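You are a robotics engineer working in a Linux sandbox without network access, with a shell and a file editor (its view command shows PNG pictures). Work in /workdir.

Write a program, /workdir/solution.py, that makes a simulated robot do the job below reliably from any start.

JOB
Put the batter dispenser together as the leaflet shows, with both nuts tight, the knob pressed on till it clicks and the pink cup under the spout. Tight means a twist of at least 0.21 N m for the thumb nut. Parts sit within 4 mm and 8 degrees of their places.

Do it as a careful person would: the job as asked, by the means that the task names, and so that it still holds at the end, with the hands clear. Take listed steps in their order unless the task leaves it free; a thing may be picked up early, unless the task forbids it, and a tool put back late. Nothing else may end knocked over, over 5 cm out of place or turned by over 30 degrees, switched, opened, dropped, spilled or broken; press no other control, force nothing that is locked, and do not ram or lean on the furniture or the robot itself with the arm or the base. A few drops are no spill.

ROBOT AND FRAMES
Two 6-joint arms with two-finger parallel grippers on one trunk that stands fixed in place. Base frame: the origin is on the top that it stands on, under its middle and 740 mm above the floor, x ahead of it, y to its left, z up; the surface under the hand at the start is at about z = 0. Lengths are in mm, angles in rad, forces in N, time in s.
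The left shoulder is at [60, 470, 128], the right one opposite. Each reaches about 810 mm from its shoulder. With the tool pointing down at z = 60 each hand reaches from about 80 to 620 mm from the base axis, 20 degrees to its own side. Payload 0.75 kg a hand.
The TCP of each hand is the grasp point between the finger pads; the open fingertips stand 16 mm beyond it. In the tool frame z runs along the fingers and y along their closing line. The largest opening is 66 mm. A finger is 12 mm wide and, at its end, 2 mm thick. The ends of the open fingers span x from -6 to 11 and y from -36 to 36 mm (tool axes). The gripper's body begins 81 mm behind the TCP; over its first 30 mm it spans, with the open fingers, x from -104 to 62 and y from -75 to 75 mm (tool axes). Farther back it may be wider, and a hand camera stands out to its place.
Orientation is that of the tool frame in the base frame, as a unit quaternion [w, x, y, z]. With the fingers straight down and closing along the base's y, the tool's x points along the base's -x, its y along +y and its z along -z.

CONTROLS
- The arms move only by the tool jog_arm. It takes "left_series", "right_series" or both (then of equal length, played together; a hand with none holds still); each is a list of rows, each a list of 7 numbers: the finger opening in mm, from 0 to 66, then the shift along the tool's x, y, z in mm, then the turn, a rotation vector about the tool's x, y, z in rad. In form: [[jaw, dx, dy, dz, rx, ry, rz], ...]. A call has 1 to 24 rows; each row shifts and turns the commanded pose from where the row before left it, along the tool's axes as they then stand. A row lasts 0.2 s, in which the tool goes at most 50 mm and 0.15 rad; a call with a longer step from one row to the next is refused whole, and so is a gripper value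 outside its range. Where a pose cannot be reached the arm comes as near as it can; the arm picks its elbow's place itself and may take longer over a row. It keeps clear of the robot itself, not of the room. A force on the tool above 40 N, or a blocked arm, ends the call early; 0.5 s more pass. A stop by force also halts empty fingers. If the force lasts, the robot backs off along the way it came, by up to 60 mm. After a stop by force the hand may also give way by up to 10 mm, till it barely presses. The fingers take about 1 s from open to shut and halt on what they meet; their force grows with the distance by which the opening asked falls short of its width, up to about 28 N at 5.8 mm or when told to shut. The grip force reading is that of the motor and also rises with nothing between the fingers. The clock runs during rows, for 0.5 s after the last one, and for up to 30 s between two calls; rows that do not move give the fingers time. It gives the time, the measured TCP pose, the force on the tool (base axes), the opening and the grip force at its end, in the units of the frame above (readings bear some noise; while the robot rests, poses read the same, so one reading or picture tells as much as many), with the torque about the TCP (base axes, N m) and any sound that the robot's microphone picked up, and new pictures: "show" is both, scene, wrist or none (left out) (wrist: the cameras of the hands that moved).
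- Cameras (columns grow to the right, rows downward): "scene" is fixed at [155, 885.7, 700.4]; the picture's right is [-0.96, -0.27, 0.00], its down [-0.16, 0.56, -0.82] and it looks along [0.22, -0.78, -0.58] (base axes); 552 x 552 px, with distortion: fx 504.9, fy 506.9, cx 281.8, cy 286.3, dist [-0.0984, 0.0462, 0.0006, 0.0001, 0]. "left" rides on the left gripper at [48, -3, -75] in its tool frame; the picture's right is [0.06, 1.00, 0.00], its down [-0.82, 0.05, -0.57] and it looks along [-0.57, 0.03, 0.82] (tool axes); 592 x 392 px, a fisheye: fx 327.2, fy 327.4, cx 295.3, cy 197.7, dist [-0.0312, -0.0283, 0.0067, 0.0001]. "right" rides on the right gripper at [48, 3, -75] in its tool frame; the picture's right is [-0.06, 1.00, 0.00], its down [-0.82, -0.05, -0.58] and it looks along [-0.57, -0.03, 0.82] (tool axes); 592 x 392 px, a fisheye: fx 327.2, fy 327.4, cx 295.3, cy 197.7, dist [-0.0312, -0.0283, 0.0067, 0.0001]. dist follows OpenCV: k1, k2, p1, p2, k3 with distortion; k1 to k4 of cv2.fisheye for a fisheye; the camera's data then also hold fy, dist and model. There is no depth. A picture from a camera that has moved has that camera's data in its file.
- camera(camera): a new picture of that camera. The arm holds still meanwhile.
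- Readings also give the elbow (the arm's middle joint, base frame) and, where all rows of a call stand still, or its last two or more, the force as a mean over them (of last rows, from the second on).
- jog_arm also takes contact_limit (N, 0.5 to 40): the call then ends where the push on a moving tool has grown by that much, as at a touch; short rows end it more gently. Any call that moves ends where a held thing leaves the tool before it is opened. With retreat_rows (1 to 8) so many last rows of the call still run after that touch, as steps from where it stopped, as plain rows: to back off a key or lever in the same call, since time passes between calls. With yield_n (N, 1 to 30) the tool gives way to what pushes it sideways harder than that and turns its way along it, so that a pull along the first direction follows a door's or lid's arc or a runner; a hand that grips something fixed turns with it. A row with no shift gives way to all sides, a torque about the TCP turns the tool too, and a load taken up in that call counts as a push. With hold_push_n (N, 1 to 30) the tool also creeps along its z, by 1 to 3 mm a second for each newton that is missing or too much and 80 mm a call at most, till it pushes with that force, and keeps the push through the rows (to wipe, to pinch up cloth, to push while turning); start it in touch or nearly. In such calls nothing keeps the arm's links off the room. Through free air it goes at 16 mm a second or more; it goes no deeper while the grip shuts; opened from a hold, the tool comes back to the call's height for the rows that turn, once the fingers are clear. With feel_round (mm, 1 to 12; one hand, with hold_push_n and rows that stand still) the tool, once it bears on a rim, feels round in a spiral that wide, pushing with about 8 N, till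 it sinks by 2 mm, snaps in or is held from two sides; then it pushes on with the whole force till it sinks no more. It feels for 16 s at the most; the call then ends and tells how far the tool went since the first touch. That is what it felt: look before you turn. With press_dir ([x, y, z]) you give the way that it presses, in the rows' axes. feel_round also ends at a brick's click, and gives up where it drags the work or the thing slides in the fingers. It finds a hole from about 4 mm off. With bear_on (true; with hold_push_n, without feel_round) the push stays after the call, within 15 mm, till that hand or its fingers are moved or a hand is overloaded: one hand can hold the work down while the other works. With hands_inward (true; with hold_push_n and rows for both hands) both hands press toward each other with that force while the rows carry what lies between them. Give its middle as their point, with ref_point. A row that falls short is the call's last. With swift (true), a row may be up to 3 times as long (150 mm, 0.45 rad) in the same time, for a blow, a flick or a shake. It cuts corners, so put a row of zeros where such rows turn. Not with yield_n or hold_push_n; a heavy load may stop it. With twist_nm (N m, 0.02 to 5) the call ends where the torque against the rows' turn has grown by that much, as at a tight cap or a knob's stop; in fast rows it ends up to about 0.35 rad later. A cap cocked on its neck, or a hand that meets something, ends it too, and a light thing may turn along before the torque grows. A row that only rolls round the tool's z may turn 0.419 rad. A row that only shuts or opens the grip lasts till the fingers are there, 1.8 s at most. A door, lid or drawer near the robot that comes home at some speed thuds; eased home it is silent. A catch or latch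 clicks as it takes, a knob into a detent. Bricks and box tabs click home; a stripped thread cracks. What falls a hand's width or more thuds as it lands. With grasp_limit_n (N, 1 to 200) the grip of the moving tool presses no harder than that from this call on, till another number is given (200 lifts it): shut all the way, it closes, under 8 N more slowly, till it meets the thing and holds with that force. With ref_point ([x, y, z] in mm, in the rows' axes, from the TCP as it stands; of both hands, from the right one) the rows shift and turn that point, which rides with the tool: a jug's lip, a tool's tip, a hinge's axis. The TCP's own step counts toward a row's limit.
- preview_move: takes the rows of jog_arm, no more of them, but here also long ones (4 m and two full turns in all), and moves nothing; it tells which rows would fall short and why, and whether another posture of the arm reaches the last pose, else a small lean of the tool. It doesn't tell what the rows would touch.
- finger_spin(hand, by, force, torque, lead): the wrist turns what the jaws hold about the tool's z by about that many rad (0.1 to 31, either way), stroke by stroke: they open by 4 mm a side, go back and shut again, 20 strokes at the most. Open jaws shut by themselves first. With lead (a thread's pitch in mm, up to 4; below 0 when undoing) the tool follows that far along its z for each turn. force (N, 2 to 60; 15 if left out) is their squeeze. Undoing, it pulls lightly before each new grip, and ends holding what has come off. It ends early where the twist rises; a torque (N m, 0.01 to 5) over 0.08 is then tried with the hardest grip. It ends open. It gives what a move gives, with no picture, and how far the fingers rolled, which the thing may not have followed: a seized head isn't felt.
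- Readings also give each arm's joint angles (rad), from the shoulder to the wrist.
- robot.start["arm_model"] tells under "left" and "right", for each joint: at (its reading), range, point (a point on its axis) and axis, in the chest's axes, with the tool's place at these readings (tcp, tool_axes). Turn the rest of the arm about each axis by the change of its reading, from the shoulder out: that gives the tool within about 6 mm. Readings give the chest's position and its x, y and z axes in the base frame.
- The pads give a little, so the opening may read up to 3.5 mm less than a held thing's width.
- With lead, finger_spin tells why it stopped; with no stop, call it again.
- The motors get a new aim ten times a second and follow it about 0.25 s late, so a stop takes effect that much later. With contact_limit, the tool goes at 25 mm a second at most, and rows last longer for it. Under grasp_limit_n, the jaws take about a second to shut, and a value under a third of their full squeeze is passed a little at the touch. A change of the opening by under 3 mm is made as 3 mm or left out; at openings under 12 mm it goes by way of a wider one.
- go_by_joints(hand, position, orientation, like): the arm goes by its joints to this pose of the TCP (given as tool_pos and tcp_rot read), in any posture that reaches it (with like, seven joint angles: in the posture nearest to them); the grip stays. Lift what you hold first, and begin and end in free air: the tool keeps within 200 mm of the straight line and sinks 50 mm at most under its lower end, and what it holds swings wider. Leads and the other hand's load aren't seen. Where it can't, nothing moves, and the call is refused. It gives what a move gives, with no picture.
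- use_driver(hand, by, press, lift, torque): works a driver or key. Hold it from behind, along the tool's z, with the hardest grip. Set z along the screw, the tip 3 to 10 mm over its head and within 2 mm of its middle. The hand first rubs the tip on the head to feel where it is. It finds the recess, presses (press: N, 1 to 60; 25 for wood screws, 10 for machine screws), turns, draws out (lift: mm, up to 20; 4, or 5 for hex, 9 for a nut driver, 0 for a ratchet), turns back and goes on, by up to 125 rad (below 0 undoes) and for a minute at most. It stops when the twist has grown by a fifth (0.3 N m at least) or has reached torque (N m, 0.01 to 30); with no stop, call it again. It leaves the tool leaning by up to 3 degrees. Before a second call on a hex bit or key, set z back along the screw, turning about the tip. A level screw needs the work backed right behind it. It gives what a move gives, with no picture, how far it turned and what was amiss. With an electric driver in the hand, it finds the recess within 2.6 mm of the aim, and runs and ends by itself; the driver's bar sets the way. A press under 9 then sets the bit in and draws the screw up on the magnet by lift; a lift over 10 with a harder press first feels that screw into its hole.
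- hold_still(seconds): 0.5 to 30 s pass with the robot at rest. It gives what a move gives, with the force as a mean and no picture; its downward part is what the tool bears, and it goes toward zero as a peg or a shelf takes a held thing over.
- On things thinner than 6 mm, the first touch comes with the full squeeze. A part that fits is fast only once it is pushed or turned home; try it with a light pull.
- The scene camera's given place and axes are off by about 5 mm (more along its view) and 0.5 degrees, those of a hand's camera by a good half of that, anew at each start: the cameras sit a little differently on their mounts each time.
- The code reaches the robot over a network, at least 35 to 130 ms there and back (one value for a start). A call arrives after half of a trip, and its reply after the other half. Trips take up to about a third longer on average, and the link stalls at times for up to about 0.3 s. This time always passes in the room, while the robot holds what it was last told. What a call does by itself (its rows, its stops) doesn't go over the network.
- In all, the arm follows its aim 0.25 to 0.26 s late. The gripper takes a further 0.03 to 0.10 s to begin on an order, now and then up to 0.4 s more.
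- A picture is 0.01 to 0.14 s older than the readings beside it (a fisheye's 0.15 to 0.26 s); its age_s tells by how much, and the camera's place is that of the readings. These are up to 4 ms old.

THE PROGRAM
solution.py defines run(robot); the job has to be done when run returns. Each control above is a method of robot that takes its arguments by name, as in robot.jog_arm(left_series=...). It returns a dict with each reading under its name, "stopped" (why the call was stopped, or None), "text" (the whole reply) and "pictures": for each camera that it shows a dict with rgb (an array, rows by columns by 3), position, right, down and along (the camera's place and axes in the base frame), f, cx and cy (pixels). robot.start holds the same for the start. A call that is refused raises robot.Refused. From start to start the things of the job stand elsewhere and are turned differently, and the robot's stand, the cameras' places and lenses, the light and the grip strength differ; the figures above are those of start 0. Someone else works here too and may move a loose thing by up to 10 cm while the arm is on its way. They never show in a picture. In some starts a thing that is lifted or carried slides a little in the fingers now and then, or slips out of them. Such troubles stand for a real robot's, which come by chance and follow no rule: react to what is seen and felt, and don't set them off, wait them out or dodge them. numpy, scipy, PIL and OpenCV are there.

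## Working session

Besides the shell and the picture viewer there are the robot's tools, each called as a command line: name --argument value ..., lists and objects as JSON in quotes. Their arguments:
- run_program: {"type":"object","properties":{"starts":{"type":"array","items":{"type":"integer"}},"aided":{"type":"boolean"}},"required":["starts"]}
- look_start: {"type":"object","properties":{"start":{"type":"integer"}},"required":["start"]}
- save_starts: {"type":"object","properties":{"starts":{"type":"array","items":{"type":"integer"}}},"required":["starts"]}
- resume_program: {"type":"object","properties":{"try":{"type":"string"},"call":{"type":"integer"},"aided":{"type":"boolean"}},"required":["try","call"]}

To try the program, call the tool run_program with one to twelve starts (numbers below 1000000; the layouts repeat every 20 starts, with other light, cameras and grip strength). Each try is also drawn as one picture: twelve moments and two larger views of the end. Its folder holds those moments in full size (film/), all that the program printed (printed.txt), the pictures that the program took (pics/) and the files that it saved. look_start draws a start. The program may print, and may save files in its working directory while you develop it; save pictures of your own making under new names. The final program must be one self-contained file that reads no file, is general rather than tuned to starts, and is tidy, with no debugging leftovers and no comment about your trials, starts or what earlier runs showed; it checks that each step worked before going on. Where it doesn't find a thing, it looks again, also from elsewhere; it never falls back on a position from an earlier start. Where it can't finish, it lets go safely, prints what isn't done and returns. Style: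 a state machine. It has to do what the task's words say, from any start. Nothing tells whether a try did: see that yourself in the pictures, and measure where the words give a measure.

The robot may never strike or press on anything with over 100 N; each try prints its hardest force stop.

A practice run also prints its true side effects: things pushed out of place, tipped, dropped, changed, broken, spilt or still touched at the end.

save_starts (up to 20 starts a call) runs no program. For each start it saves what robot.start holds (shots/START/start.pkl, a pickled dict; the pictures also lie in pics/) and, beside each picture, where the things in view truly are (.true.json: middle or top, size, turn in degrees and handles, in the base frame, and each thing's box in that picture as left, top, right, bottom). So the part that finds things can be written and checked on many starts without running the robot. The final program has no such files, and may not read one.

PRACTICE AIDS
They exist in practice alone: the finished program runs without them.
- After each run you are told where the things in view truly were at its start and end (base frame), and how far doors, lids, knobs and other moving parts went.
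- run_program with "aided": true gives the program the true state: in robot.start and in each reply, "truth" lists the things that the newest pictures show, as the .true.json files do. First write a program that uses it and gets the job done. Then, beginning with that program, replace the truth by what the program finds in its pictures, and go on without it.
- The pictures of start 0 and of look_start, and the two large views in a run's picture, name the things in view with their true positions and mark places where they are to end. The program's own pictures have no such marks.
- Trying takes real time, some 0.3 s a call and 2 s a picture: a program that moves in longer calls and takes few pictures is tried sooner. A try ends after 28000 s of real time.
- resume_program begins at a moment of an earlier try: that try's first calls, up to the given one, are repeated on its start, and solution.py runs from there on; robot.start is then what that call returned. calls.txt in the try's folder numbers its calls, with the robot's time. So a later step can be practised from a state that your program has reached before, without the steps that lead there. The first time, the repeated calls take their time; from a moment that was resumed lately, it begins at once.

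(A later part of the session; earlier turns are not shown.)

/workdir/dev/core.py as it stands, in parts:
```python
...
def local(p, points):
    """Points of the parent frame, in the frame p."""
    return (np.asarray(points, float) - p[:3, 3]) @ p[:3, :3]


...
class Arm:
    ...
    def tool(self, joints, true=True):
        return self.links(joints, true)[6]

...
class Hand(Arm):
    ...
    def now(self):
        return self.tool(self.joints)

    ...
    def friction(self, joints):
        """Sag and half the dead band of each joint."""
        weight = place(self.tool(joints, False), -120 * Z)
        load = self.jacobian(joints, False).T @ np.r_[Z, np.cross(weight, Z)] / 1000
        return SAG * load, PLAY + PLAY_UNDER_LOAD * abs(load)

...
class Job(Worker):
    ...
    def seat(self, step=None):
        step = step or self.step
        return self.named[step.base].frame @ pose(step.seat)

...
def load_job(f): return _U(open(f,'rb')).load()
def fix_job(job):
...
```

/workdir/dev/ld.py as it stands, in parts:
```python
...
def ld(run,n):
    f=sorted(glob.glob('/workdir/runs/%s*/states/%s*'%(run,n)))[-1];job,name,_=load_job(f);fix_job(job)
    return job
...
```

```bash
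cd /workdir; cat > /tmp/n1.py <<'E'
exec(open('/workdir/dev/ld.py').read())
for run,n in (('037_start150',267),('037_start151',241),('037_start145',466),('034_start119',539),('034_start119',604),('038_start171',-1),('038_start174',-1),('038_start177',-1),('038_start178',-1),('038_start175',-1)):
    fs=sorted(glob.glob('/workdir/runs/%s/states/*'%run));print(run)
    if n<0: sel=[f for i,f in enumerate(fs) if 'tighten' in f or 'tighten' in fs[i-1] or (i+1<len(fs) and 'tighten' in fs[i+1])]
    else: sel=[f for f in fs if n-14<=int(f.split('/')[-1][:4])<=n and 'survey' not in f]
    for f in sel:
        j,name,k=load_job(f);fix_job(j);h=j.plan.hand
        if j.step.name!='nut' or 'regrip' in f: continue
        o=local(h.now(),j.seat()[:3,3]);print('  ',k,name,'seat in tool',o.round(1),'opening %.1f'%h.opening,'force',h.force,'twist %.2f'%h.twist,'cmd-now',(h.tool(h.command-h.friction(h.joints)[0]-h.drift)-h.now())[:3,3].round(1))
E
OMP_NUM_THREADS=1 python3 /tmp/n1.py; grep -h "twists" runs/03[678]*/log.txt | cut -c1-200 | tail -50
```

```text
037_start150
   256 stroke seat in tool [ 0.4 -0.2 21.7] opening 31.5 force [ 1.5 -2.2  0.5] twist 0.03 cmd-now [ 0.1 -0.2 -0.2]
   260 tighten seat in tool [-3.6 -1.  21.8] opening 30.3 force [1.6 1.8 0.4] twist 0.07 cmd-now [-3.1 -1.9 -0.4]
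   267 recover seat in tool [-3.4  0.5 24. ] opening 0.0 force [ 0.5 -0.6  1.3] twist 0.00 cmd-now [ 0.1  0.1 -8.3]
037_start151
   237 stroke seat in tool [-0.5 -0.4 23.3] opening 31.5 force [-2.   2.  -2.3] twist -0.02 cmd-now [ 0.2  0.2 -1.2]
   241 recover seat in tool [-17.6  -7.7  22.9] opening 22.3 force [-0.5  2.9 -3.5] twist -0.02 cmd-now [  0.2  -0.3 -11.6]
037_start145
   466 recover seat in tool [-7.6  1.4 24.3] opening 0.0 force [0.7 1.6 1.5] twist 0.01 cmd-now [ -0.    0.1 -10. ]
034_start119
   537 stroke seat in tool [-1.5  0.1 24.3] opening 30.5 force [ 1.  -1.2  2.7] twist -0.02 cmd-now [ 0.4  1.4 -1.2]
   539 recover seat in tool [-6.9  5.1 27.4] opening 15.5 force [-0.4 -1.   0.8] twist 0.00 cmd-now [  0.5  -0.4 -12.7]
034_start119
   602 stroke seat in tool [-0.5  0.1 21.9] opening 30.9 force [-1.5  1.5 -0.1] twist -0.01 cmd-now [-0.4  0.5 -0.7]
   604 recover seat in tool [-4.3  1.8 22.8] opening 16.0 force [ 0.  -0.4  0.7] twist 0.05 cmd-now [  0.5  -0.4 -13.1]
038_start171
   252 stroke seat in tool [-0.3 -0.5 23.2] opening 31.5 force [ 0.5 -2.   2.3] twist 0.03 cmd-now [ 0.3  0.3 -0.4]
   256 tighten seat in tool [ 1.3 -0.5 24.1] opening 31.2 force [-0.1 -2.3  0.5] twist 0.10 cmd-now [ 0.4  1.2 -1.2]
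   264 release seat in tool [ 1.3 -0.5 24. ] opening 29.9 force [ 0.4 -2.6  1.2] twist 0.42 cmd-now [ 0.7  1.  -1.1]
   434 stroke seat in tool [-0.7 -0.2 21.4] opening 31.5 force [0.5 2.  0.4] twist -0.00 cmd-now [-0.3 -0.4 -0. ]
   436 tighten seat in tool [-1.   0.2 21. ] opening 30.4 force [-0.7 -2.7 -0.2] twist 0.14 cmd-now [-0.2  0.7  0.3]
   448 release seat in tool [-1.   0.  21.3] opening 30.2 force [-1.2 -3.5 -2.1] twist 0.41 cmd-now [0.3 0.7 0.1]
038_start174
   233 stroke seat in tool [-0.5 -0.1 22.6] opening 30.5 force [-1.3  1.  -0.2] twist 0.04 cmd-now [0.4 0.6 0.5]
   239 tighten seat in tool [-0.6 -0.1 22.2] opening 30.5 force [-1.5 -0.4  0.7] twist 0.05 cmd-now [-0.   0.6  0.9]
   248 stroke seat in tool [-0.6  0.  21.9] opening 31.4 force [-0.9  0.8  0.4] twist -0.05 cmd-now [ 0.3  0.7 -0.3]
   251 tighten seat in tool [ 1.1 -0.1 22.4] opening 30.5 force [-1.1 -1.  -0.4] twist 0.15 cmd-now [-0.   1.1 -0.7]
   258 release seat in tool [ 1.1 -0.  22.4] opening 30.0 force [-0.6 -2.4  0.5] twist 0.42 cmd-now [ 0.3  1.3 -0.7]
   409 stroke seat in tool [-0.4 -0.4 21.7] opening 31.4 force [1.5 2.9 3.2] twist -0.02 cmd-now [-0.6  0.4  0.3]
   411 tighten seat in tool [-2.6  0.2 21.8] opening 31.4 force [-0.8 -4.4  1.2] twist 0.21 cmd-now [-0.8  2.6  0.1]
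   418 release seat in tool [-2.6  0.4 21.9] opening 30.8 force [ 0.6 -1.3  4. ] twist 0.42 cmd-now [-0.4  2.7  0. ]
038_start177
   318 stroke seat in tool [ 0.8 -0.  23.4] opening 31.4 force [ 3.1 -4.8  5.3] twist -0.03 cmd-now [-0.4 -0.7 -0.3]
   323 tighten seat in tool [-0.8  0.1 23.7] opening 30.6 force [ 1.  -1.1 -0.3] twist 0.15 cmd-now [-1.1  0.2 -0.5]
   332 stroke seat in tool [ 0.7 -0.  23.9] opening 31.5 force [ 1.4 -0.3  0.1] twist 0.01 cmd-now [-0.  -0.8 -1.3]
   336 tighten seat in tool [-3.2  0.  24.2] opening 31.1 force [ 0.6  2.4 -0.9] twist 0.11 cmd-now [-2.5 -2.1 -1.5]
   351 release seat in tool [-9.5  2.2 24.5] opening 25.9 force [ 5.  -2.4 -0.2] twist 0.50 cmd-now [-9.  -3.1 -2. ]
   488 stroke seat in tool [ 0.9 -0.7 20.5] opening 30.8 force [0.1 0.9 1. ] twist 0.03 cmd-now [0.5 0.6 1.1]
   493 tighten seat in tool [ 2.   0.2 20.4] opening 30.7 force [ 0.7 -1.6  0.5] twist 0.14 cmd-now [-0.1  1.6  1.1]
   510 stroke seat in tool [-0.2 -0.5 22.4] opening 31.5 force [-1.5 -1.  -0.3] twist 0.04 cmd-now [-0.2 -0.  -0.1]
   512 tighten seat in tool [-6.5  4.8 22.5] opening 29.4 force [-1.1 -5.6  0.4] twist 0.15 cmd-now [-3.6  6.3 -0.4]
   515 release seat in tool [-6.1  4.8 22.5] opening 29.0 force [-1.  -6.   2.8] twist 0.39 cmd-now [-3.3  6.2 -0.4]
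038_start178
   250 stroke seat in tool [-0.5  0.1 21.1] opening 30.4 force [-1.1  2.  -0.7] twist -0.01 cmd-now [ 0.3  0.4 -0.2]
   252 tighten seat in tool [-1.4  0.3 20.6] opening 31.1 force [-2.3  1.3 -0.9] twist 0.19 cmd-now [ 1.6 -0.3  0.3]
   258 release seat in tool [-1.3  0.2 20.7] opening 30.4 force [-2.3  3.   0.4] twist 0.41 cmd-now [ 1.4 -0.5  0.2]
   413 stroke seat in tool [ 0.9 -0.1 20.9] opening 31.5 force [1.3 2.1 0.3] twist 0.04 cmd-now [0.4 0.2 1. ]
   417 tighten seat in tool [-1.6  0.3 21.3] opening 31.5 force [2.1 2.6 1.2] twist 0.17 cmd-now [ 1.4 -0.5  0.6]
   427 release seat in tool [-2.9  0.6 21.5] opening 30.1 force [3.2 6.1 3.7] twist 0.37 cmd-now [ 2.3 -1.7  0.5]
038_start175
   246 stroke seat in tool [ 0.2  0.1 22.4] opening 31.4 force [ 0.3 -3.9  2.6] twist -0.01 cmd-now [ 0.3  0.2 -0.1]
   248 tighten seat in tool [ 1.  -0.3 22.2] opening 30.7 force [ 0.7 -3.4 -0.3] twist 0.19 cmd-now [-0.7  0.6  0. ]
   256 release seat in tool [ 0.8 -0.2 22.3] opening 30.4 force [ 0.4 -6.3 -0.6] twist 0.46 cmd-now [-0.3  0.7 -0. ]
   416 stroke seat in tool [ 0.6  0.7 23.5] opening 31.4 force [-0.4 -0.4  0.9] twist 0.01 cmd-now [ 0.8 -0.1 -0.4]
   419 tighten seat in tool [-0.7 -0.4 24. ] opening 31.0 force [-0.2 -0.9  0.5] twist 0.18 cmd-now [ 0.6  0.4 -0.9]
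   426 release seat in tool [-0.9 -0.5 23.9] opening 30.4 force [3.8 3.4 2.9] twist 0.41 cmd-now [ 0.9  0.2 -0.8]
 487  713    twists [10.  9.  9. 12. 16. 17. 18. 20. 27. 25. 32. 38.]
 632  884    twists [10. 22. 24. 17. 12. 12. 21. 22. 24. 31. 34. 40.]
 413  640    twists [10.]
 429  662    twists [10. 19. 21. 25. 29. 31. 35.]
 660  970    twists [10. 20. 27. 34. 33.]
 346  566    twists [10. 15. 15. 23. 28. 31. 29. 37.]
 512  768    twists [10. 22. 20. 24. 25. 29. 39. 42.]
 484  742    twists [10.  8. 11. 12. 14. 18. 18. 26. 27. 29. 36. 43.]
 649  949    twists [10. 10.  8. 13. 16. 18. 22. 27. 27. 33. 35.]
 381  609    twists [10. 35. 37.]
 513  759    twists [10. 22. 28. 32. 35.]
 376  661    twists [10. 26. 21. 21. 21. 13. 15. 26. 29. 33. 33.]
 521  840    twists [10. 30. 38.]
 424  655    twists [10. 25. 25. 30. 35. 30.]
 590  842    twists [10. 23. 30. 31. 36.]
 552  842    twists [10. 19. 11. 18. 16. 21. 25. 30. 36. 35.]
 745 1098    twists [10. 21. 22. 26. 31. 38.]
 309  511    twists [10. 10. 10. 16. 17. 17. 20. 26. 28. 45.]
 542  895    twists [10. 22. 26. 29. 31. 29. 25.  7. 30. 32. 40.]
 350  586    twists [10. 10. 10. 21. 21. 26. 21. 27. 31. 38.]
 475  801    twists [10.]
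 494  829    twists [10. 23. 20. 10.  7. 33. 34. 34.]
 380  556    twists [10. 23. 29. 30. 33. 35.]
 568  834    twists [10. 18. 24. 24. 30. 30. 22. 40. 48.]
 275  476    twists [10. 20. 22. 29. 33. 38.]
 539  886    twists [10. 24.  7. 30. 30. 33. 34.]
 418  632    twists [10. 13. 15. 17. 20. 23. 26. 35. 35.]
 585  908    twists [10. 21. 21. 16. 23. 29. 31. 25.]
 603  931    twists [10. 24. 20. 14.  5. 41. 40. 46.]
 255  445    twists [10. 25. 25. 31. 39.]
 415  648    twists [10. 23. 29. 27. 30. 35.]
 245  429    twists [10. 16. 22. 26. 31. 31. 34.]
 264  478    twists [10. 12.  9. 19. 26. 25. 33. 37.]
 448  729    twists [10.  8.  9. 11. 15. 15. 16. 19. 25. 30. 32. 37.]
 240  453    twists [10.]
 258  477    twists [10. 18. 22. 28. 32. 31. 37.]
 418  693    twists [10. 21. 23. 26. 29. 34. 36.]
 256  450    twists [10. 16. 18. 22. 27. 32. 34. 40.]
 426  656    twists [10. 19. 21. 24. 36. 33. 35.]
 417  625    twists [10.  3. 17. 22. 25. 14.  7. 18. 23. 31. 32. 33.]
 324  530    twists [10.]
 351  565    twists [10. 21. 14. 19. 23. 24. 34. 32. 17. -4. 16. 11. 19. 46. 47.]
 496  758    twists [10. 17. 17.]
 515  777    twists [10. 33. 34.]
 258  459    twists [10. 19. 24. 29. 30. 35.]
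 427  680    twists [10. 21.  7. 21. 22. 27. 23. 28. 37. 32.]
```

```bash
cd /workdir; ls; wc -l src/*.py final.py solution.py
```

```text
dev
final.py
pics
runs
shots
solution.py
src
start0
view
   115 src/10_geometry.py
   197 src/20_shapes.py
   138 src/30_parts.py
    89 src/40_arm.py
   146 src/50_view.py
   209 src/60_world.py
   218 src/70_hand.py
   127 src/75_space.py
   199 src/78_finder.py
   195 src/80_plans.py
   108 src/82_stand.py
   268 src/86_skills.py
   496 src/90_job.py
  2481 final.py
  2475 solution.py
  7461 total
```

```bash
cd /workdir; cat src/90_job.py
```

```text
# -------------------------------------------------------------------------------- the job

# A part meets its guide with its foot at mouth, and ends with it at seat on its base. It has to be
# lined up to within play; once it is less than caught above its seat, the guide keeps it on its way.
Step = collections.namedtuple("Step", "label name guide mouth base seat play caught")
STEPS = (
    Step("the cup in the ring", "cup", "stand", (0, 0, 34), "stand", (0, 0, 26), 0.7, 4),
    Step("the yoke on the posts", "yoke", "stand", (0, 0, STUD_TOP), "stand", (0, 0, POST_TOP), 0.5, 18),
    Step("the first nut tight", "nut", "stand", (POST_SPAN, 0, STUD_TOP), "stand", (POST_SPAN, 0, 168), 0.6, 10),
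    Step("the second nut tight", "nut", "stand", (-POST_SPAN, 0, STUD_TOP), "stand", (-POST_SPAN, 0, 168), 0.6, 10),
    Step("the funnel in the yoke", "funnel", "yoke", (0, 0, 12), "yoke", (0, 0, YOKE_THICKNESS - FLANGE), 4, 22),
    Step("the rod in the funnel", "rod", "funnel", (0, 0, FUNNEL_TOP), "funnel", (0, 0, 0.5), 2.5, 20),
    Step("the spring over the rod", "spring", "rod", (0, 0, ROD_TOP), "rod", (0, 0, COLLAR_TOP), 0.8, 70),
    Step("the lid on the funnel", "lid", "rod", (0, 0, ROD_TOP), "funnel", (0, 0, FUNNEL_TOP - LID_SKIRT), 0.6, 12),
    Step("the knob pressed on", "knob", "rod", (0, 0, ROD_TOP), "rod", (0, 0, ROD_TOP - 10), 0.6, 6),
)
RELEASE_HEIGHT, FUNNEL_SHOULDER = dict(nut=7.0, spring=22.0), 17.0
# At what height, or else at what push, the lowering of a part ends. Yoke and spring would turn in the pads under a firm push.
LOWERING = dict(nut=(-2.5, 12), knob=(-2.5, 12), yoke=(9, 4), spring=(1, 5))
THREAD_PITCH, LIGHT_GRIP, TIGHT, TWIST_AIM = 1.25, 8, 0.21, 0.31
SEARCH_ORDER = ("stand", "leaflet", "lid", "yoke", "funnel", "cup", "knob", "rod", "nut", "nut", "spring")
WORKPLACE, PATIENCE = np.array([300.0, 0, 0]), 10


class Job(Worker):
    """The state machine: each state is a method that returns the next state."""

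    def __init__(self, robot):
        super().__init__(robot)
        self.stock = [Part(name) for name in SEARCH_ORDER]
        self.named = {part.name: part for part in self.stock}
        self.stand, self.mounted = self.named["stand"], {}
        self.step = self.part = self.plan = self.rest = self.origin = self.passage = None
        self.counts, self.eyes, self.stand_ready, self.at_guide = collections.Counter(), [], False, False
        self.idle_twists, self.clicks_before = {hand: [0.05] for hand in self.rig.hands}, 0

    def advance(self, state):
        try:
            return state()
        except Exception as trouble:
            print("Trouble in %s: %s" % (state.__name__, trouble))
            log("TROUBLE", trouble, "" if isinstance(trouble, Trouble) else "BUG " + __import__("traceback").format_exc())
            if state == self.give_up:
                return self.report
            return self.recover if self.count("troubles") <= PATIENCE else self.give_up

    def count(self, what):
        """Counts one more of something within the present step."""
        self.counts[what, len(self.mounted)] += 1
        return self.counts[what, len(self.mounted)]

    def mouth(self):
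        guide, seat = self.named[self.step.guide].frame, self.seat()
        return pose(place(guide, self.step.mouth), swing(seat[:3, 2], guide[:3, 2]) @ seat[:3, :3])

    def seat(self, step=None):
        step = step or self.step
        return self.named[step.base].frame @ pose(step.seat)

    def built(self):
        return [self.stand] + list(self.mounted.values())

    def mates(self):
        names = (self.step.guide, self.step.base) + ("yoke",) * (self.step.name in ("nut", "rod")) + ("lid",) * (self.step.name == "knob")
        return [self.named[name] for name in dict.fromkeys(names)]

    def seating(self, step, part):
        """How far a part lies beside and above its seat, and how far it leans."""
        off = inverse(self.seat(step)) @ part.pose_at(self.rig.postures())
        askew = abs(np.arcsin(off[1, 0])) * POST_SPAN if part.name == "yoke" else 0
        return norm(off[:2, 3]) + askew, off[2, 3], lean(off)

    def seated(self, step, part):
        beside, above, tilt = self.seating(step, part)
        return beside < 3.5 and abs(above) < 3 and tilt < 7 * DEG

    def caught(self):
        beside, above, tilt = self.seating(self.step, self.part)
        return beside < max(4.5, 2 * self.step.play) and -4 < above < self.step.caught and tilt < 10 * DEG

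    def put_on_seat(self, step, part, height=0.0):
        self.world.attach(part, self.named[step.base], pose(step.seat + height * Z), spread(0.4, 0.25, 0.002, 0.003))

    def shake_assembly(self, slide):
        """Allows for a slide of the stand, and for the play of the parts on it."""
        self.world.loosen_together(self.built(), spread(slide, 0, 0, slide / 150))
        for part in self.mounted.values():
            self.world.loosen_together([part], spread(0.1, 0.03, 0.005 * (part.name == "rod")))

    # ---- finding things

    def survey(self):
        """Looks over the table for all that is unknown or no longer in its place."""
        views = self.look_round(self.count("surveys") - 1)
        if not self.finder.find_board(views):
            raise Trouble("the board is not in sight")
        if self.stand.frame is not None:
            self.shake_assembly(3)
        if self.stand.frame is None or not self.follow(views, self.built() + [self.board], spread(0, 0, 0), spread(6, 0, 0, 0.05)):
            self.find_assembly(views)
        for part in self.stock:
            if part not in self.built() and (part.frame is None or self.world.support(views, part)[0] < SEEN):
                self.finder.find(views, part)
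        for part in self.stock:
            if part.frame is None and part.grip:
                self.seek(views, part)
        return self.next_step

    def find_assembly(self, views):
        """Finds the stand anew, and the mounted parts with it."""
        for part in self.built():
            self.world.lose(part)
        if not self.finder.find(views, self.stand):
            raise Trouble("the stand is not in sight")
        self.level(self.stand)
        self.stand_ready = self.stand_ready and bool(self.mounted)
        for _ in range(2):
            for step, part in self.mounted.items():
                self.put_on_seat(step, part)
            self.world.fit(views, self.built())
            if STEPS[2] not in self.mounted or self.world.support(views, self.mounted[STEPS[2]])[0] > 0.35:
                break
            self.world.put(self.stand, self.stand.frame @ self.stand.spins()[1], spread(1, 0.2, 0.001, 0.005))

    def next_step(self):
        self.step = next((step for step in STEPS if step not in self.mounted), None)
        if self.step is None:
            return self.review
        if not self.stand_ready:
            return self.ready_stand
        if self.at_guide:
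            return self.search_guide
        loose = [part for part in self.stock if part.name == self.step.name and part not in self.mounted.values()]
        part = min([part for part in loose if part.frame is not None], default=None,
                   key=lambda part: norm(part.centre() - self.mouth()[:3, 3]))
        self.part = part or loose[0]
        if part is None or not self.inspect(part):
            raise Trouble("the %s is not in sight" % self.step.name)
        return self.assess

    def search_guide(self):
        """Looks whether a part that was lost sight of at its guide has stayed there. A nut that is seen elsewhere may be the other one."""
        part, views, guesses = self.part, [], [(0, shifted(self.seat(), height * Z)) for height in range(0, 21, 4)]
        if part.frame is not None and not self.caught():
            views, guesses = self.close_looks(part), guesses + [(-1 * (part.name == "nut"), part.frame)]
        self.put_on_seat(self.step, part, 3)
        views += self.close_looks(part)
        self.shake_assembly(2)
        self.world.fit(views, self.mates(), searches=(5,))
        guesses += [(-0.1, frame) for _, frame in self.finder.poses_at(views, part, self.seat()[:3, 3])]
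        if not self.finder.choose(views, part, guesses, (4,)):
            raise Trouble("the %s is not in sight" % part.name)
        self.at_guide = self.seating(self.step, part)[0] < 15 and self.seating(self.step, part)[1] > -15
        return self.assess if self.at_guide else self.next_step

    def assess(self):
        if self.step.name == "nut" and self.caught():
            return self.return_to_nut
        if self.seated(self.step, self.part) and (self.step.name != "knob" or self.rig.clicks > self.clicks_before):
            return self.step_done
        return self.choose_grasp

    # ---- the stand

    def ready_stand(self):
        """Sees to it that the stand is level, with all feet on the board, and within reach of both hands."""
        if not self.inspect(self.stand):
            raise Trouble("the stand is not where it was")
        log("stand", describe(self.stand.frame), "reach %.0f" % out_of_reach(self.rig, self.stand.frame))
        frame = self.stand.frame
        fine = out_of_reach(self.rig, frame) < 5 and lean(frame) < 2 * DEG and insets(self.board, frame).min() > 0
        passage = None if fine or self.count("stand plans") > 9 else stand_passage(self.planner, self.stand)
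        if passage is None:
            self.stand_ready = True
            return self.next_step
        self.passage, holds, in_way = passage
        log("site", describe(self.passage[-1]), len(self.passage), [part.name for part in in_way])
        if in_way:
            self.part = in_way[0]
            return self.clear_site
        self.park(*self.rig.hands)
        self.carry(self.stand, self.passage, holds)
        return self.survey

    def clear_site(self):
        part, planner = self.part, self.planner
        if not self.inspect(part):
            raise Trouble("the %s is not where it was" % part.name)
        keep_off = list(place_each(self.passage, self.stand.skin[::3]))
        found = planner.relay(part, planner.picks(part, part.frame, ANY_PITCH), part.centre(), np.any, keep_off)
        if found is None:
            raise Trouble("there is no way to move the %s" % part.name)
        self.plan, self.rest = found
        return self.pick

    # ---- fetching a part

    def mounting_plan(self, picks):
        return self.planner.transfer(self.part, picks, self.mouth(), shifted(self.seat(), RELEASE_HEIGHT.get(self.step.name, 0) * Z))

    def direct_plan(self, at):
        plan = self.mounting_plan(self.planner.picks(self.part, at))
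        return plan and (plan, None)

    def stand_up_plan(self, at):
        if self.part.name not in SMALL:
            return None
        return self.planner.relay(self.part, self.planner.picks(self.part, at, ANY_PITCH), WORKPLACE, self.direct_plan)

    def lay_down_plan(self, at):
        if self.part.name not in LYING or lean(at) < 50 * DEG:
            return None
        picks = self.planner.picks(self.part, at, ANY_PITCH)
        return self.planner.lay_down(self.part, picks, WORKPLACE, self.stand_up_plan if self.part.name == "nut" else self.direct_plan)

    def choose_grasp(self):
        """Plans to mount the part, or else to set it down where it can be taken better."""
        part = self.part
        for way in (self.direct_plan, self.stand_up_plan, self.lay_down_plan):
            found = [(*plan, at) for at in ends(part, part.frame) for plan in [way(at)] if plan]
            if found and (way == self.direct_plan or self.count("relays") < 6):
                self.plan, self.rest, at = min(found, key=lambda option: option[0].cost)
                if at is not part.frame:
                    self.world.put(part, at, spread(1, 1, 0.01))
                log("plan", self.plan.hand.name, "%.2f" % self.plan.cost, "pitch %.0f" % (angle_between(self.plan.hold[:3, 2], -Z) / DEG), None if self.rest is None else self.rest[:3, 3])
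                return self.pick
        raise Trouble("there is no way to take the %s" % part.name)

    def pick(self):
        part, hand = self.part, self.plan.hand
        part.grip, self.origin = self.plan.grip, part.frame
        self.grasp(part, hand, self.plan.hold)
        if part.name == "knob" and self.stand_ready and self.caught():
            self.eyes = [hand]
            return self.press
        self.rise(hand, LIFT)
        self.follow_load(part, [hand])
        return self.approach if self.rest is None else self.put_by

    def put_by(self):
        self.stand_on_board(self.part, self.rest @ self.plan.spin)
        self.at_guide = False
        return self.next_step

    # ---- putting it in its place

    def watch_load(self, slide=0.7):
        self.shake_assembly(slide)
        views = self.follow_load(self.part, self.eyes, self.mates())
        if max(self.world.support([view], mate)[0] for mate in self.mates() for view in views) < SEEN:
            raise Trouble("the stand is not where it was")

    def hover(self, frame, tolerance):
        part = self.part
        self.rig.settle(part.holder, frame @ self.plan.spin @ inverse(part.frame), part.frame[:3, 3], tolerance, 0.02 * tolerance, 10)
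        log("   lined up", describe(inverse(frame @ self.plan.spin) @ part.holder.now() @ part.frame))

    def approach(self):
        """Brings the part right over its guide, under the eyes of both hands; each new try aims a little aside."""
        part, hand, tries, self.at_guide = self.part, self.plan.hand, self.count("approaches") - 1, True
        self.reach(hand, shifted(self.mouth() @ self.plan.spin, HOVER * Z) @ inverse(part.frame))
        eye = self.watch([self.rig.other(hand)], self.mouth()[:3, 3] + 8 * Z, [part] + self.mates(),
                         [place(hand.now(), hand.mount[:3, 3])], radius=max(part.reach, 25))
        self.eyes, aside = [hand] + [eye] * bool(eye), turn(Z * 2.4 * tries) @ X * 1.2 * (tries > 1)
        for height in (7.0, 2.0) if self.step.play < 2 else (5.0,):
            self.watch_load()
            self.hover(shifted(self.mouth(), height * Z + aside), self.step.play * (1 + (height > 6)))
        return self.insert

    def insert(self):
        step, part, hand = self.step, self.part, self.plan.hand
        mouth, end = self.mouth(), shifted(self.seat(), RELEASE_HEIGHT.get(step.name, 0) * Z)
        mouth[:2, 3] = place(hand.now(), part.frame[:3, 3])[:2]
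        guided = 0 if step.name == "spring" else step.caught - RELEASE_HEIGHT.get(step.name, 0)
        if step.name == "funnel":
            mouth = shifted(end, (FUNNEL_SHOULDER + 2) * Z)
            self.rig.glide(hand, shifted(mouth, 6 * Z) @ self.plan.spin @ inverse(part.frame), 10)
            self.watch_load()
            self.hover(shifted(self.seat(), (FUNNEL_SHOULDER + 3) * Z), 0.5)
        self.lower(part, mouth @ self.plan.spin, end @ self.plan.spin, guided, *LOWERING.get(step.name, (1,)))
        if step.name in ("nut", "lid", "knob") and self.seating(step, part)[1] > self.mouth()[2, 3] - self.seat()[2, 3] - 3:
            self.rig.push(hand, 5, 6, feel_round=3)
            if step.name == "lid":
                self.lower(part, self.mouth() @ self.plan.spin, end @ self.plan.spin, guided, 1)
        self.watch_load(2)
        log("   seating", np.array(self.seating(step, part)) / [1, 1, DEG])
        if not self.caught():
            raise Trouble("the %s does not go on" % part.name)
        return {"nut": self.start_nut, "knob": self.press}.get(step.name, self.release)

    def release(self):
        self.let_go(self.plan.hand, release_gape(self.part.grip))
        return self.check

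    def seen_on_seat(self, views, step, part, others):
        self.put_on_seat(step, part)
        self.world.loosen_together([part], spread(0, 0, 0.02 * (part.name == "rod")))
        seen = self.follow(views, [part] + others, spread(0.5, 0.3, 0.003, 0.003), spread(4, 5, 0.1, 0.05))
        log("check", part.name, round(seen, 2), np.array(self.seating(step, part)) / [1, 1, DEG])
        return seen and self.seated(step, part)

    def check(self):
        """Makes sure that the part has ended on its seat."""
        step, part, views = self.step, self.part, self.look(self.eyes)
        self.shake_assembly(1.5)
        truth_line(self, part.name, "stand")
        if not self.seen_on_seat(views, step, part, self.mates()):
            raise Trouble("the %s is not seen on its seat" % part.name)
        return self.step_done

    def step_done(self):
        self.mounted[self.step], self.clicks_before, self.at_guide = self.part, self.rig.clicks, False
        if self.part.name != "rod":
            self.put_on_seat(self.step, self.part)
        return self.next_step

    # ---- the nuts

    def start_nut(self):
        """Frees the room for the first stroke, which is made with the nut held fast and bearing on its stud."""
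        hand = self.plan.hand
        self.park(self.rig.other(hand))
        self.eyes, at = [hand], hand.now() @ self.part.frame
        self.lower(self.part, shifted(at, 10 * Z), at, 10, -6)
        self.put_on_seat(self.step, self.part, RELEASE_HEIGHT["nut"])
        return self.stroke

    def return_to_nut(self):
        """Takes up a nut that is on its stud already."""
        picks = self.planner.picks(self.part, self.part.frame)
        if not picks:
            raise Trouble("there is no way to take the nut")
        self.plan, hand, self.at_guide = picks[0], picks[0].hand, True
        self.park(self.rig.other(hand))
        self.close_in(self.part, hand, self.plan.hold)
        self.eyes = [hand]
        return self.regrip

    def roll_room(self, hand, sense):
        """How far the hand can roll round the nut in this sense."""
        space, step = self.planner.space(hand, release_gape(self.part.grip), [self.part]), -np.eye(6)[5] * hand.side * sense
        least = min(space.gap(hand.joints) - 0.5, 0)
        return next(angle for angle in np.arange(0, 7, 0.1) for joints in [hand.joints + (angle + 0.1) * step]
                    if joints[5] * step[5] > 2.85 or space.gap(joints) < (least if angle < 0.5 else 0))

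    def nut_height(self):
        return max(self.seating(self.step, self.part)[1], 0)

    def twist(self, hand):
        """The twist on the nut: the reading, less what the wrist needs to turn freely."""
        return hand.twist - max(np.median(self.idle_twists[hand]), 0.03)

    def stroke(self):
        """Runs the nut down with a grip so light that it slips when the nut bears."""
        hand, height = self.plan.hand, self.nut_height()
        if self.count("strokes") % 20 == 0:
            raise Trouble("the nut does not run down")
        room = self.roll_room(hand, 1)
        while room > 0.05:
            angle = min(room, max((height - 1) / THREAD_PITCH * 2 * np.pi, 1.0))
            self.rig.roll(hand, angle)
            room, height = room - angle, height - THREAD_PITCH * angle / (2 * np.pi)
            self.put_on_seat(self.step, self.part, max(height, 0))
            log("   stroke %.1f twist %.2f height %.1f" % (angle, hand.twist, height), hand.force)
            if height > 1.5:
                self.idle_twists[hand].append(hand.twist)
            elif self.twist(hand) > 0.08 or height < -0.6:
                return self.tighten
        return self.regrip

    def nut_hold(self):
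        """The tool's pose round the nut on its stud, at the roll that it has now."""
        axis, now = self.seat(), self.plan.hand.now()
        return pose(place(axis, (self.nut_height() + 22) * Z), swing(now[:3, 2], -axis[:3, 2]) @ now[:3, :3])

    def regrip(self):
        """Opens, rolls back and centres the fingers on the nut again."""
        part, hand, rig = self.part, self.plan.hand, self.rig
        rig.set_jaws([hand], release_gape(part.grip))
        if hand.now()[2, 3] < self.nut_hold()[2, 3] - 3:
            rig.settle(hand, shifted(self.nut_hold(), 2 * Z), 10 * Z, 2, 0.06, 4)
        room, views = self.roll_room(hand, -1), []
        for _ in range(2):
            rig.roll(hand, -room / 2)
            views.append(rig.picture(hand))
        height = self.nut_height()
        self.shake_assembly(2)
        self.world.loosen(hand, 8 * hand.UNREST)
        self.put_on_seat(self.step, part, height)
        if not self.follow(views, self.mates() + [part], spread(0, 0, 0)) or self.world.support(views, part)[0] < 0.35:
            raise Trouble("the nut is not seen on its stud")
        log("   nut", describe(inverse(self.seat()) @ part.frame), "hand", describe(inverse(self.nut_hold()) @ hand.now()), "stand", self.stand.frame[:3, 3])
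        rig.settle(hand, self.nut_hold(), 10 * Z, 0.6)
        rig.relax(hand)
        rig.set_jaws([hand], 0, LIGHT_GRIP)
        if not self.grips(hand, part):
            raise Trouble("the fingers missed the nut")
        return self.stroke

    def tighten(self):
        """Turns on with the full grip, in small steps, till the twist stays high."""
        hand, twists = self.plan.hand, [0.1]
        self.rig.set_jaws([hand], 0)
        room = self.roll_room(hand, 1)
        while room > 0.15 and len(twists) < 40:
            angle = 0.04 if twists[-1] > 0.08 else 0.15
            self.rig.roll(hand, angle)
            room -= angle
            twists.append(self.twist(hand))
            if np.mean(twists[-3:]) > TWIST_AIM or np.mean(twists[-15:]) > 1.2 * TIGHT:
                log("   twists", np.round(100 * np.array(twists)))
                return self.release
        log("   twists", np.round(100 * np.array(twists)))
        return self.regrip

    # ---- the knob

    def press(self):
        for force in (18, 24, 30, 30):
            if self.rig.clicks == self.clicks_before:
                self.rig.push(self.plan.hand, force, 24)
                log("   press", force, self.rig.clicks, np.array(self.seating(self.step, self.part)))
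        if self.rig.clicks == self.clicks_before:
            raise Trouble("the knob does not click")
        return self.release

    # ---- trouble, and the end

    def recover(self):
        """Frees the hands, or gets a part that is still held ready for another try."""
        for hand in self.rig.hands:
            part = self.load(hand)
            if part and not self.grips(hand, part):
                self.world.lose(part)
            elif part and not (self.stand_ready and part.name in ("nut", "knob") and self.caught()):
                self.rise(hand, 25)
                return self.try_again if self.refind_load(part) and self.rest is None else self.put_down
            if hand.jaw < WIDEST or self.planner.space(hand, WIDEST).gap(hand.joints) < 15:
                self.let_go(hand, hand.jaw or hand.last_gape)
        return self.survey

    def as_held(self):
        return [Plan(0, self.part.holder, self.part.grip, inverse(self.part.frame))]

    def try_again(self):
        """Plans anew for the part as it now sits in the fingers; after some tries, or if it sits badly, it is taken afresh."""
        plan = self.count("retries") % 4 and self.mounting_plan(self.as_held())
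        if not plan:
            return self.put_down
        self.plan = plan
        return self.approach

    def put_down(self):
        """Puts a held part back where it came from, or else on a free place."""
        part, planner, held = self.part, self.planner, self.as_held()
        plan, rest = planner.putting_by(part, held, self.origin), self.origin
        if plan is None:
            plan, rest = planner.relay(part, held, place(part.holder.now(), 0 * Z), np.any) or (self.plan._replace(spin=np.eye(4)), rest)
        self.stand_on_board(part, rest @ plan.spin)
        self.at_guide = False
        return self.survey

    def review(self):
        """Looks whether the parts that lie loose in the dispenser are still in place."""
        if self.count("reviews") < 3:
            for step in (STEPS[0], STEPS[7]):
                part = self.mounted[step]
                views = self.close_looks(part)
                self.shake_assembly(1.5)
                if views and not self.seen_on_seat(views, step, part, [self.named[step.base]]):
                    del self.mounted[step]
                    return self.next_step
        return self.finish

    def give_up(self):
        for hand in self.rig.hands:
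            if self.load(hand) and self.grips(hand, self.load(hand)):
                self.put_down()
            elif hand.jaw == 0:
                self.let_go(hand, hand.last_gape)
        return self.finish

    def finish(self):
        self.park(*self.rig.hands)
        return self.report

    def report(self):
        missing = [step.label for step in STEPS if step not in self.mounted]
        print("Not done: " + ", ".join(missing) if missing else "The dispenser is put together.")


def run(robot):
    job = Job(robot)
    state = job.survey
    while state:
        state = job.advance(state)
```

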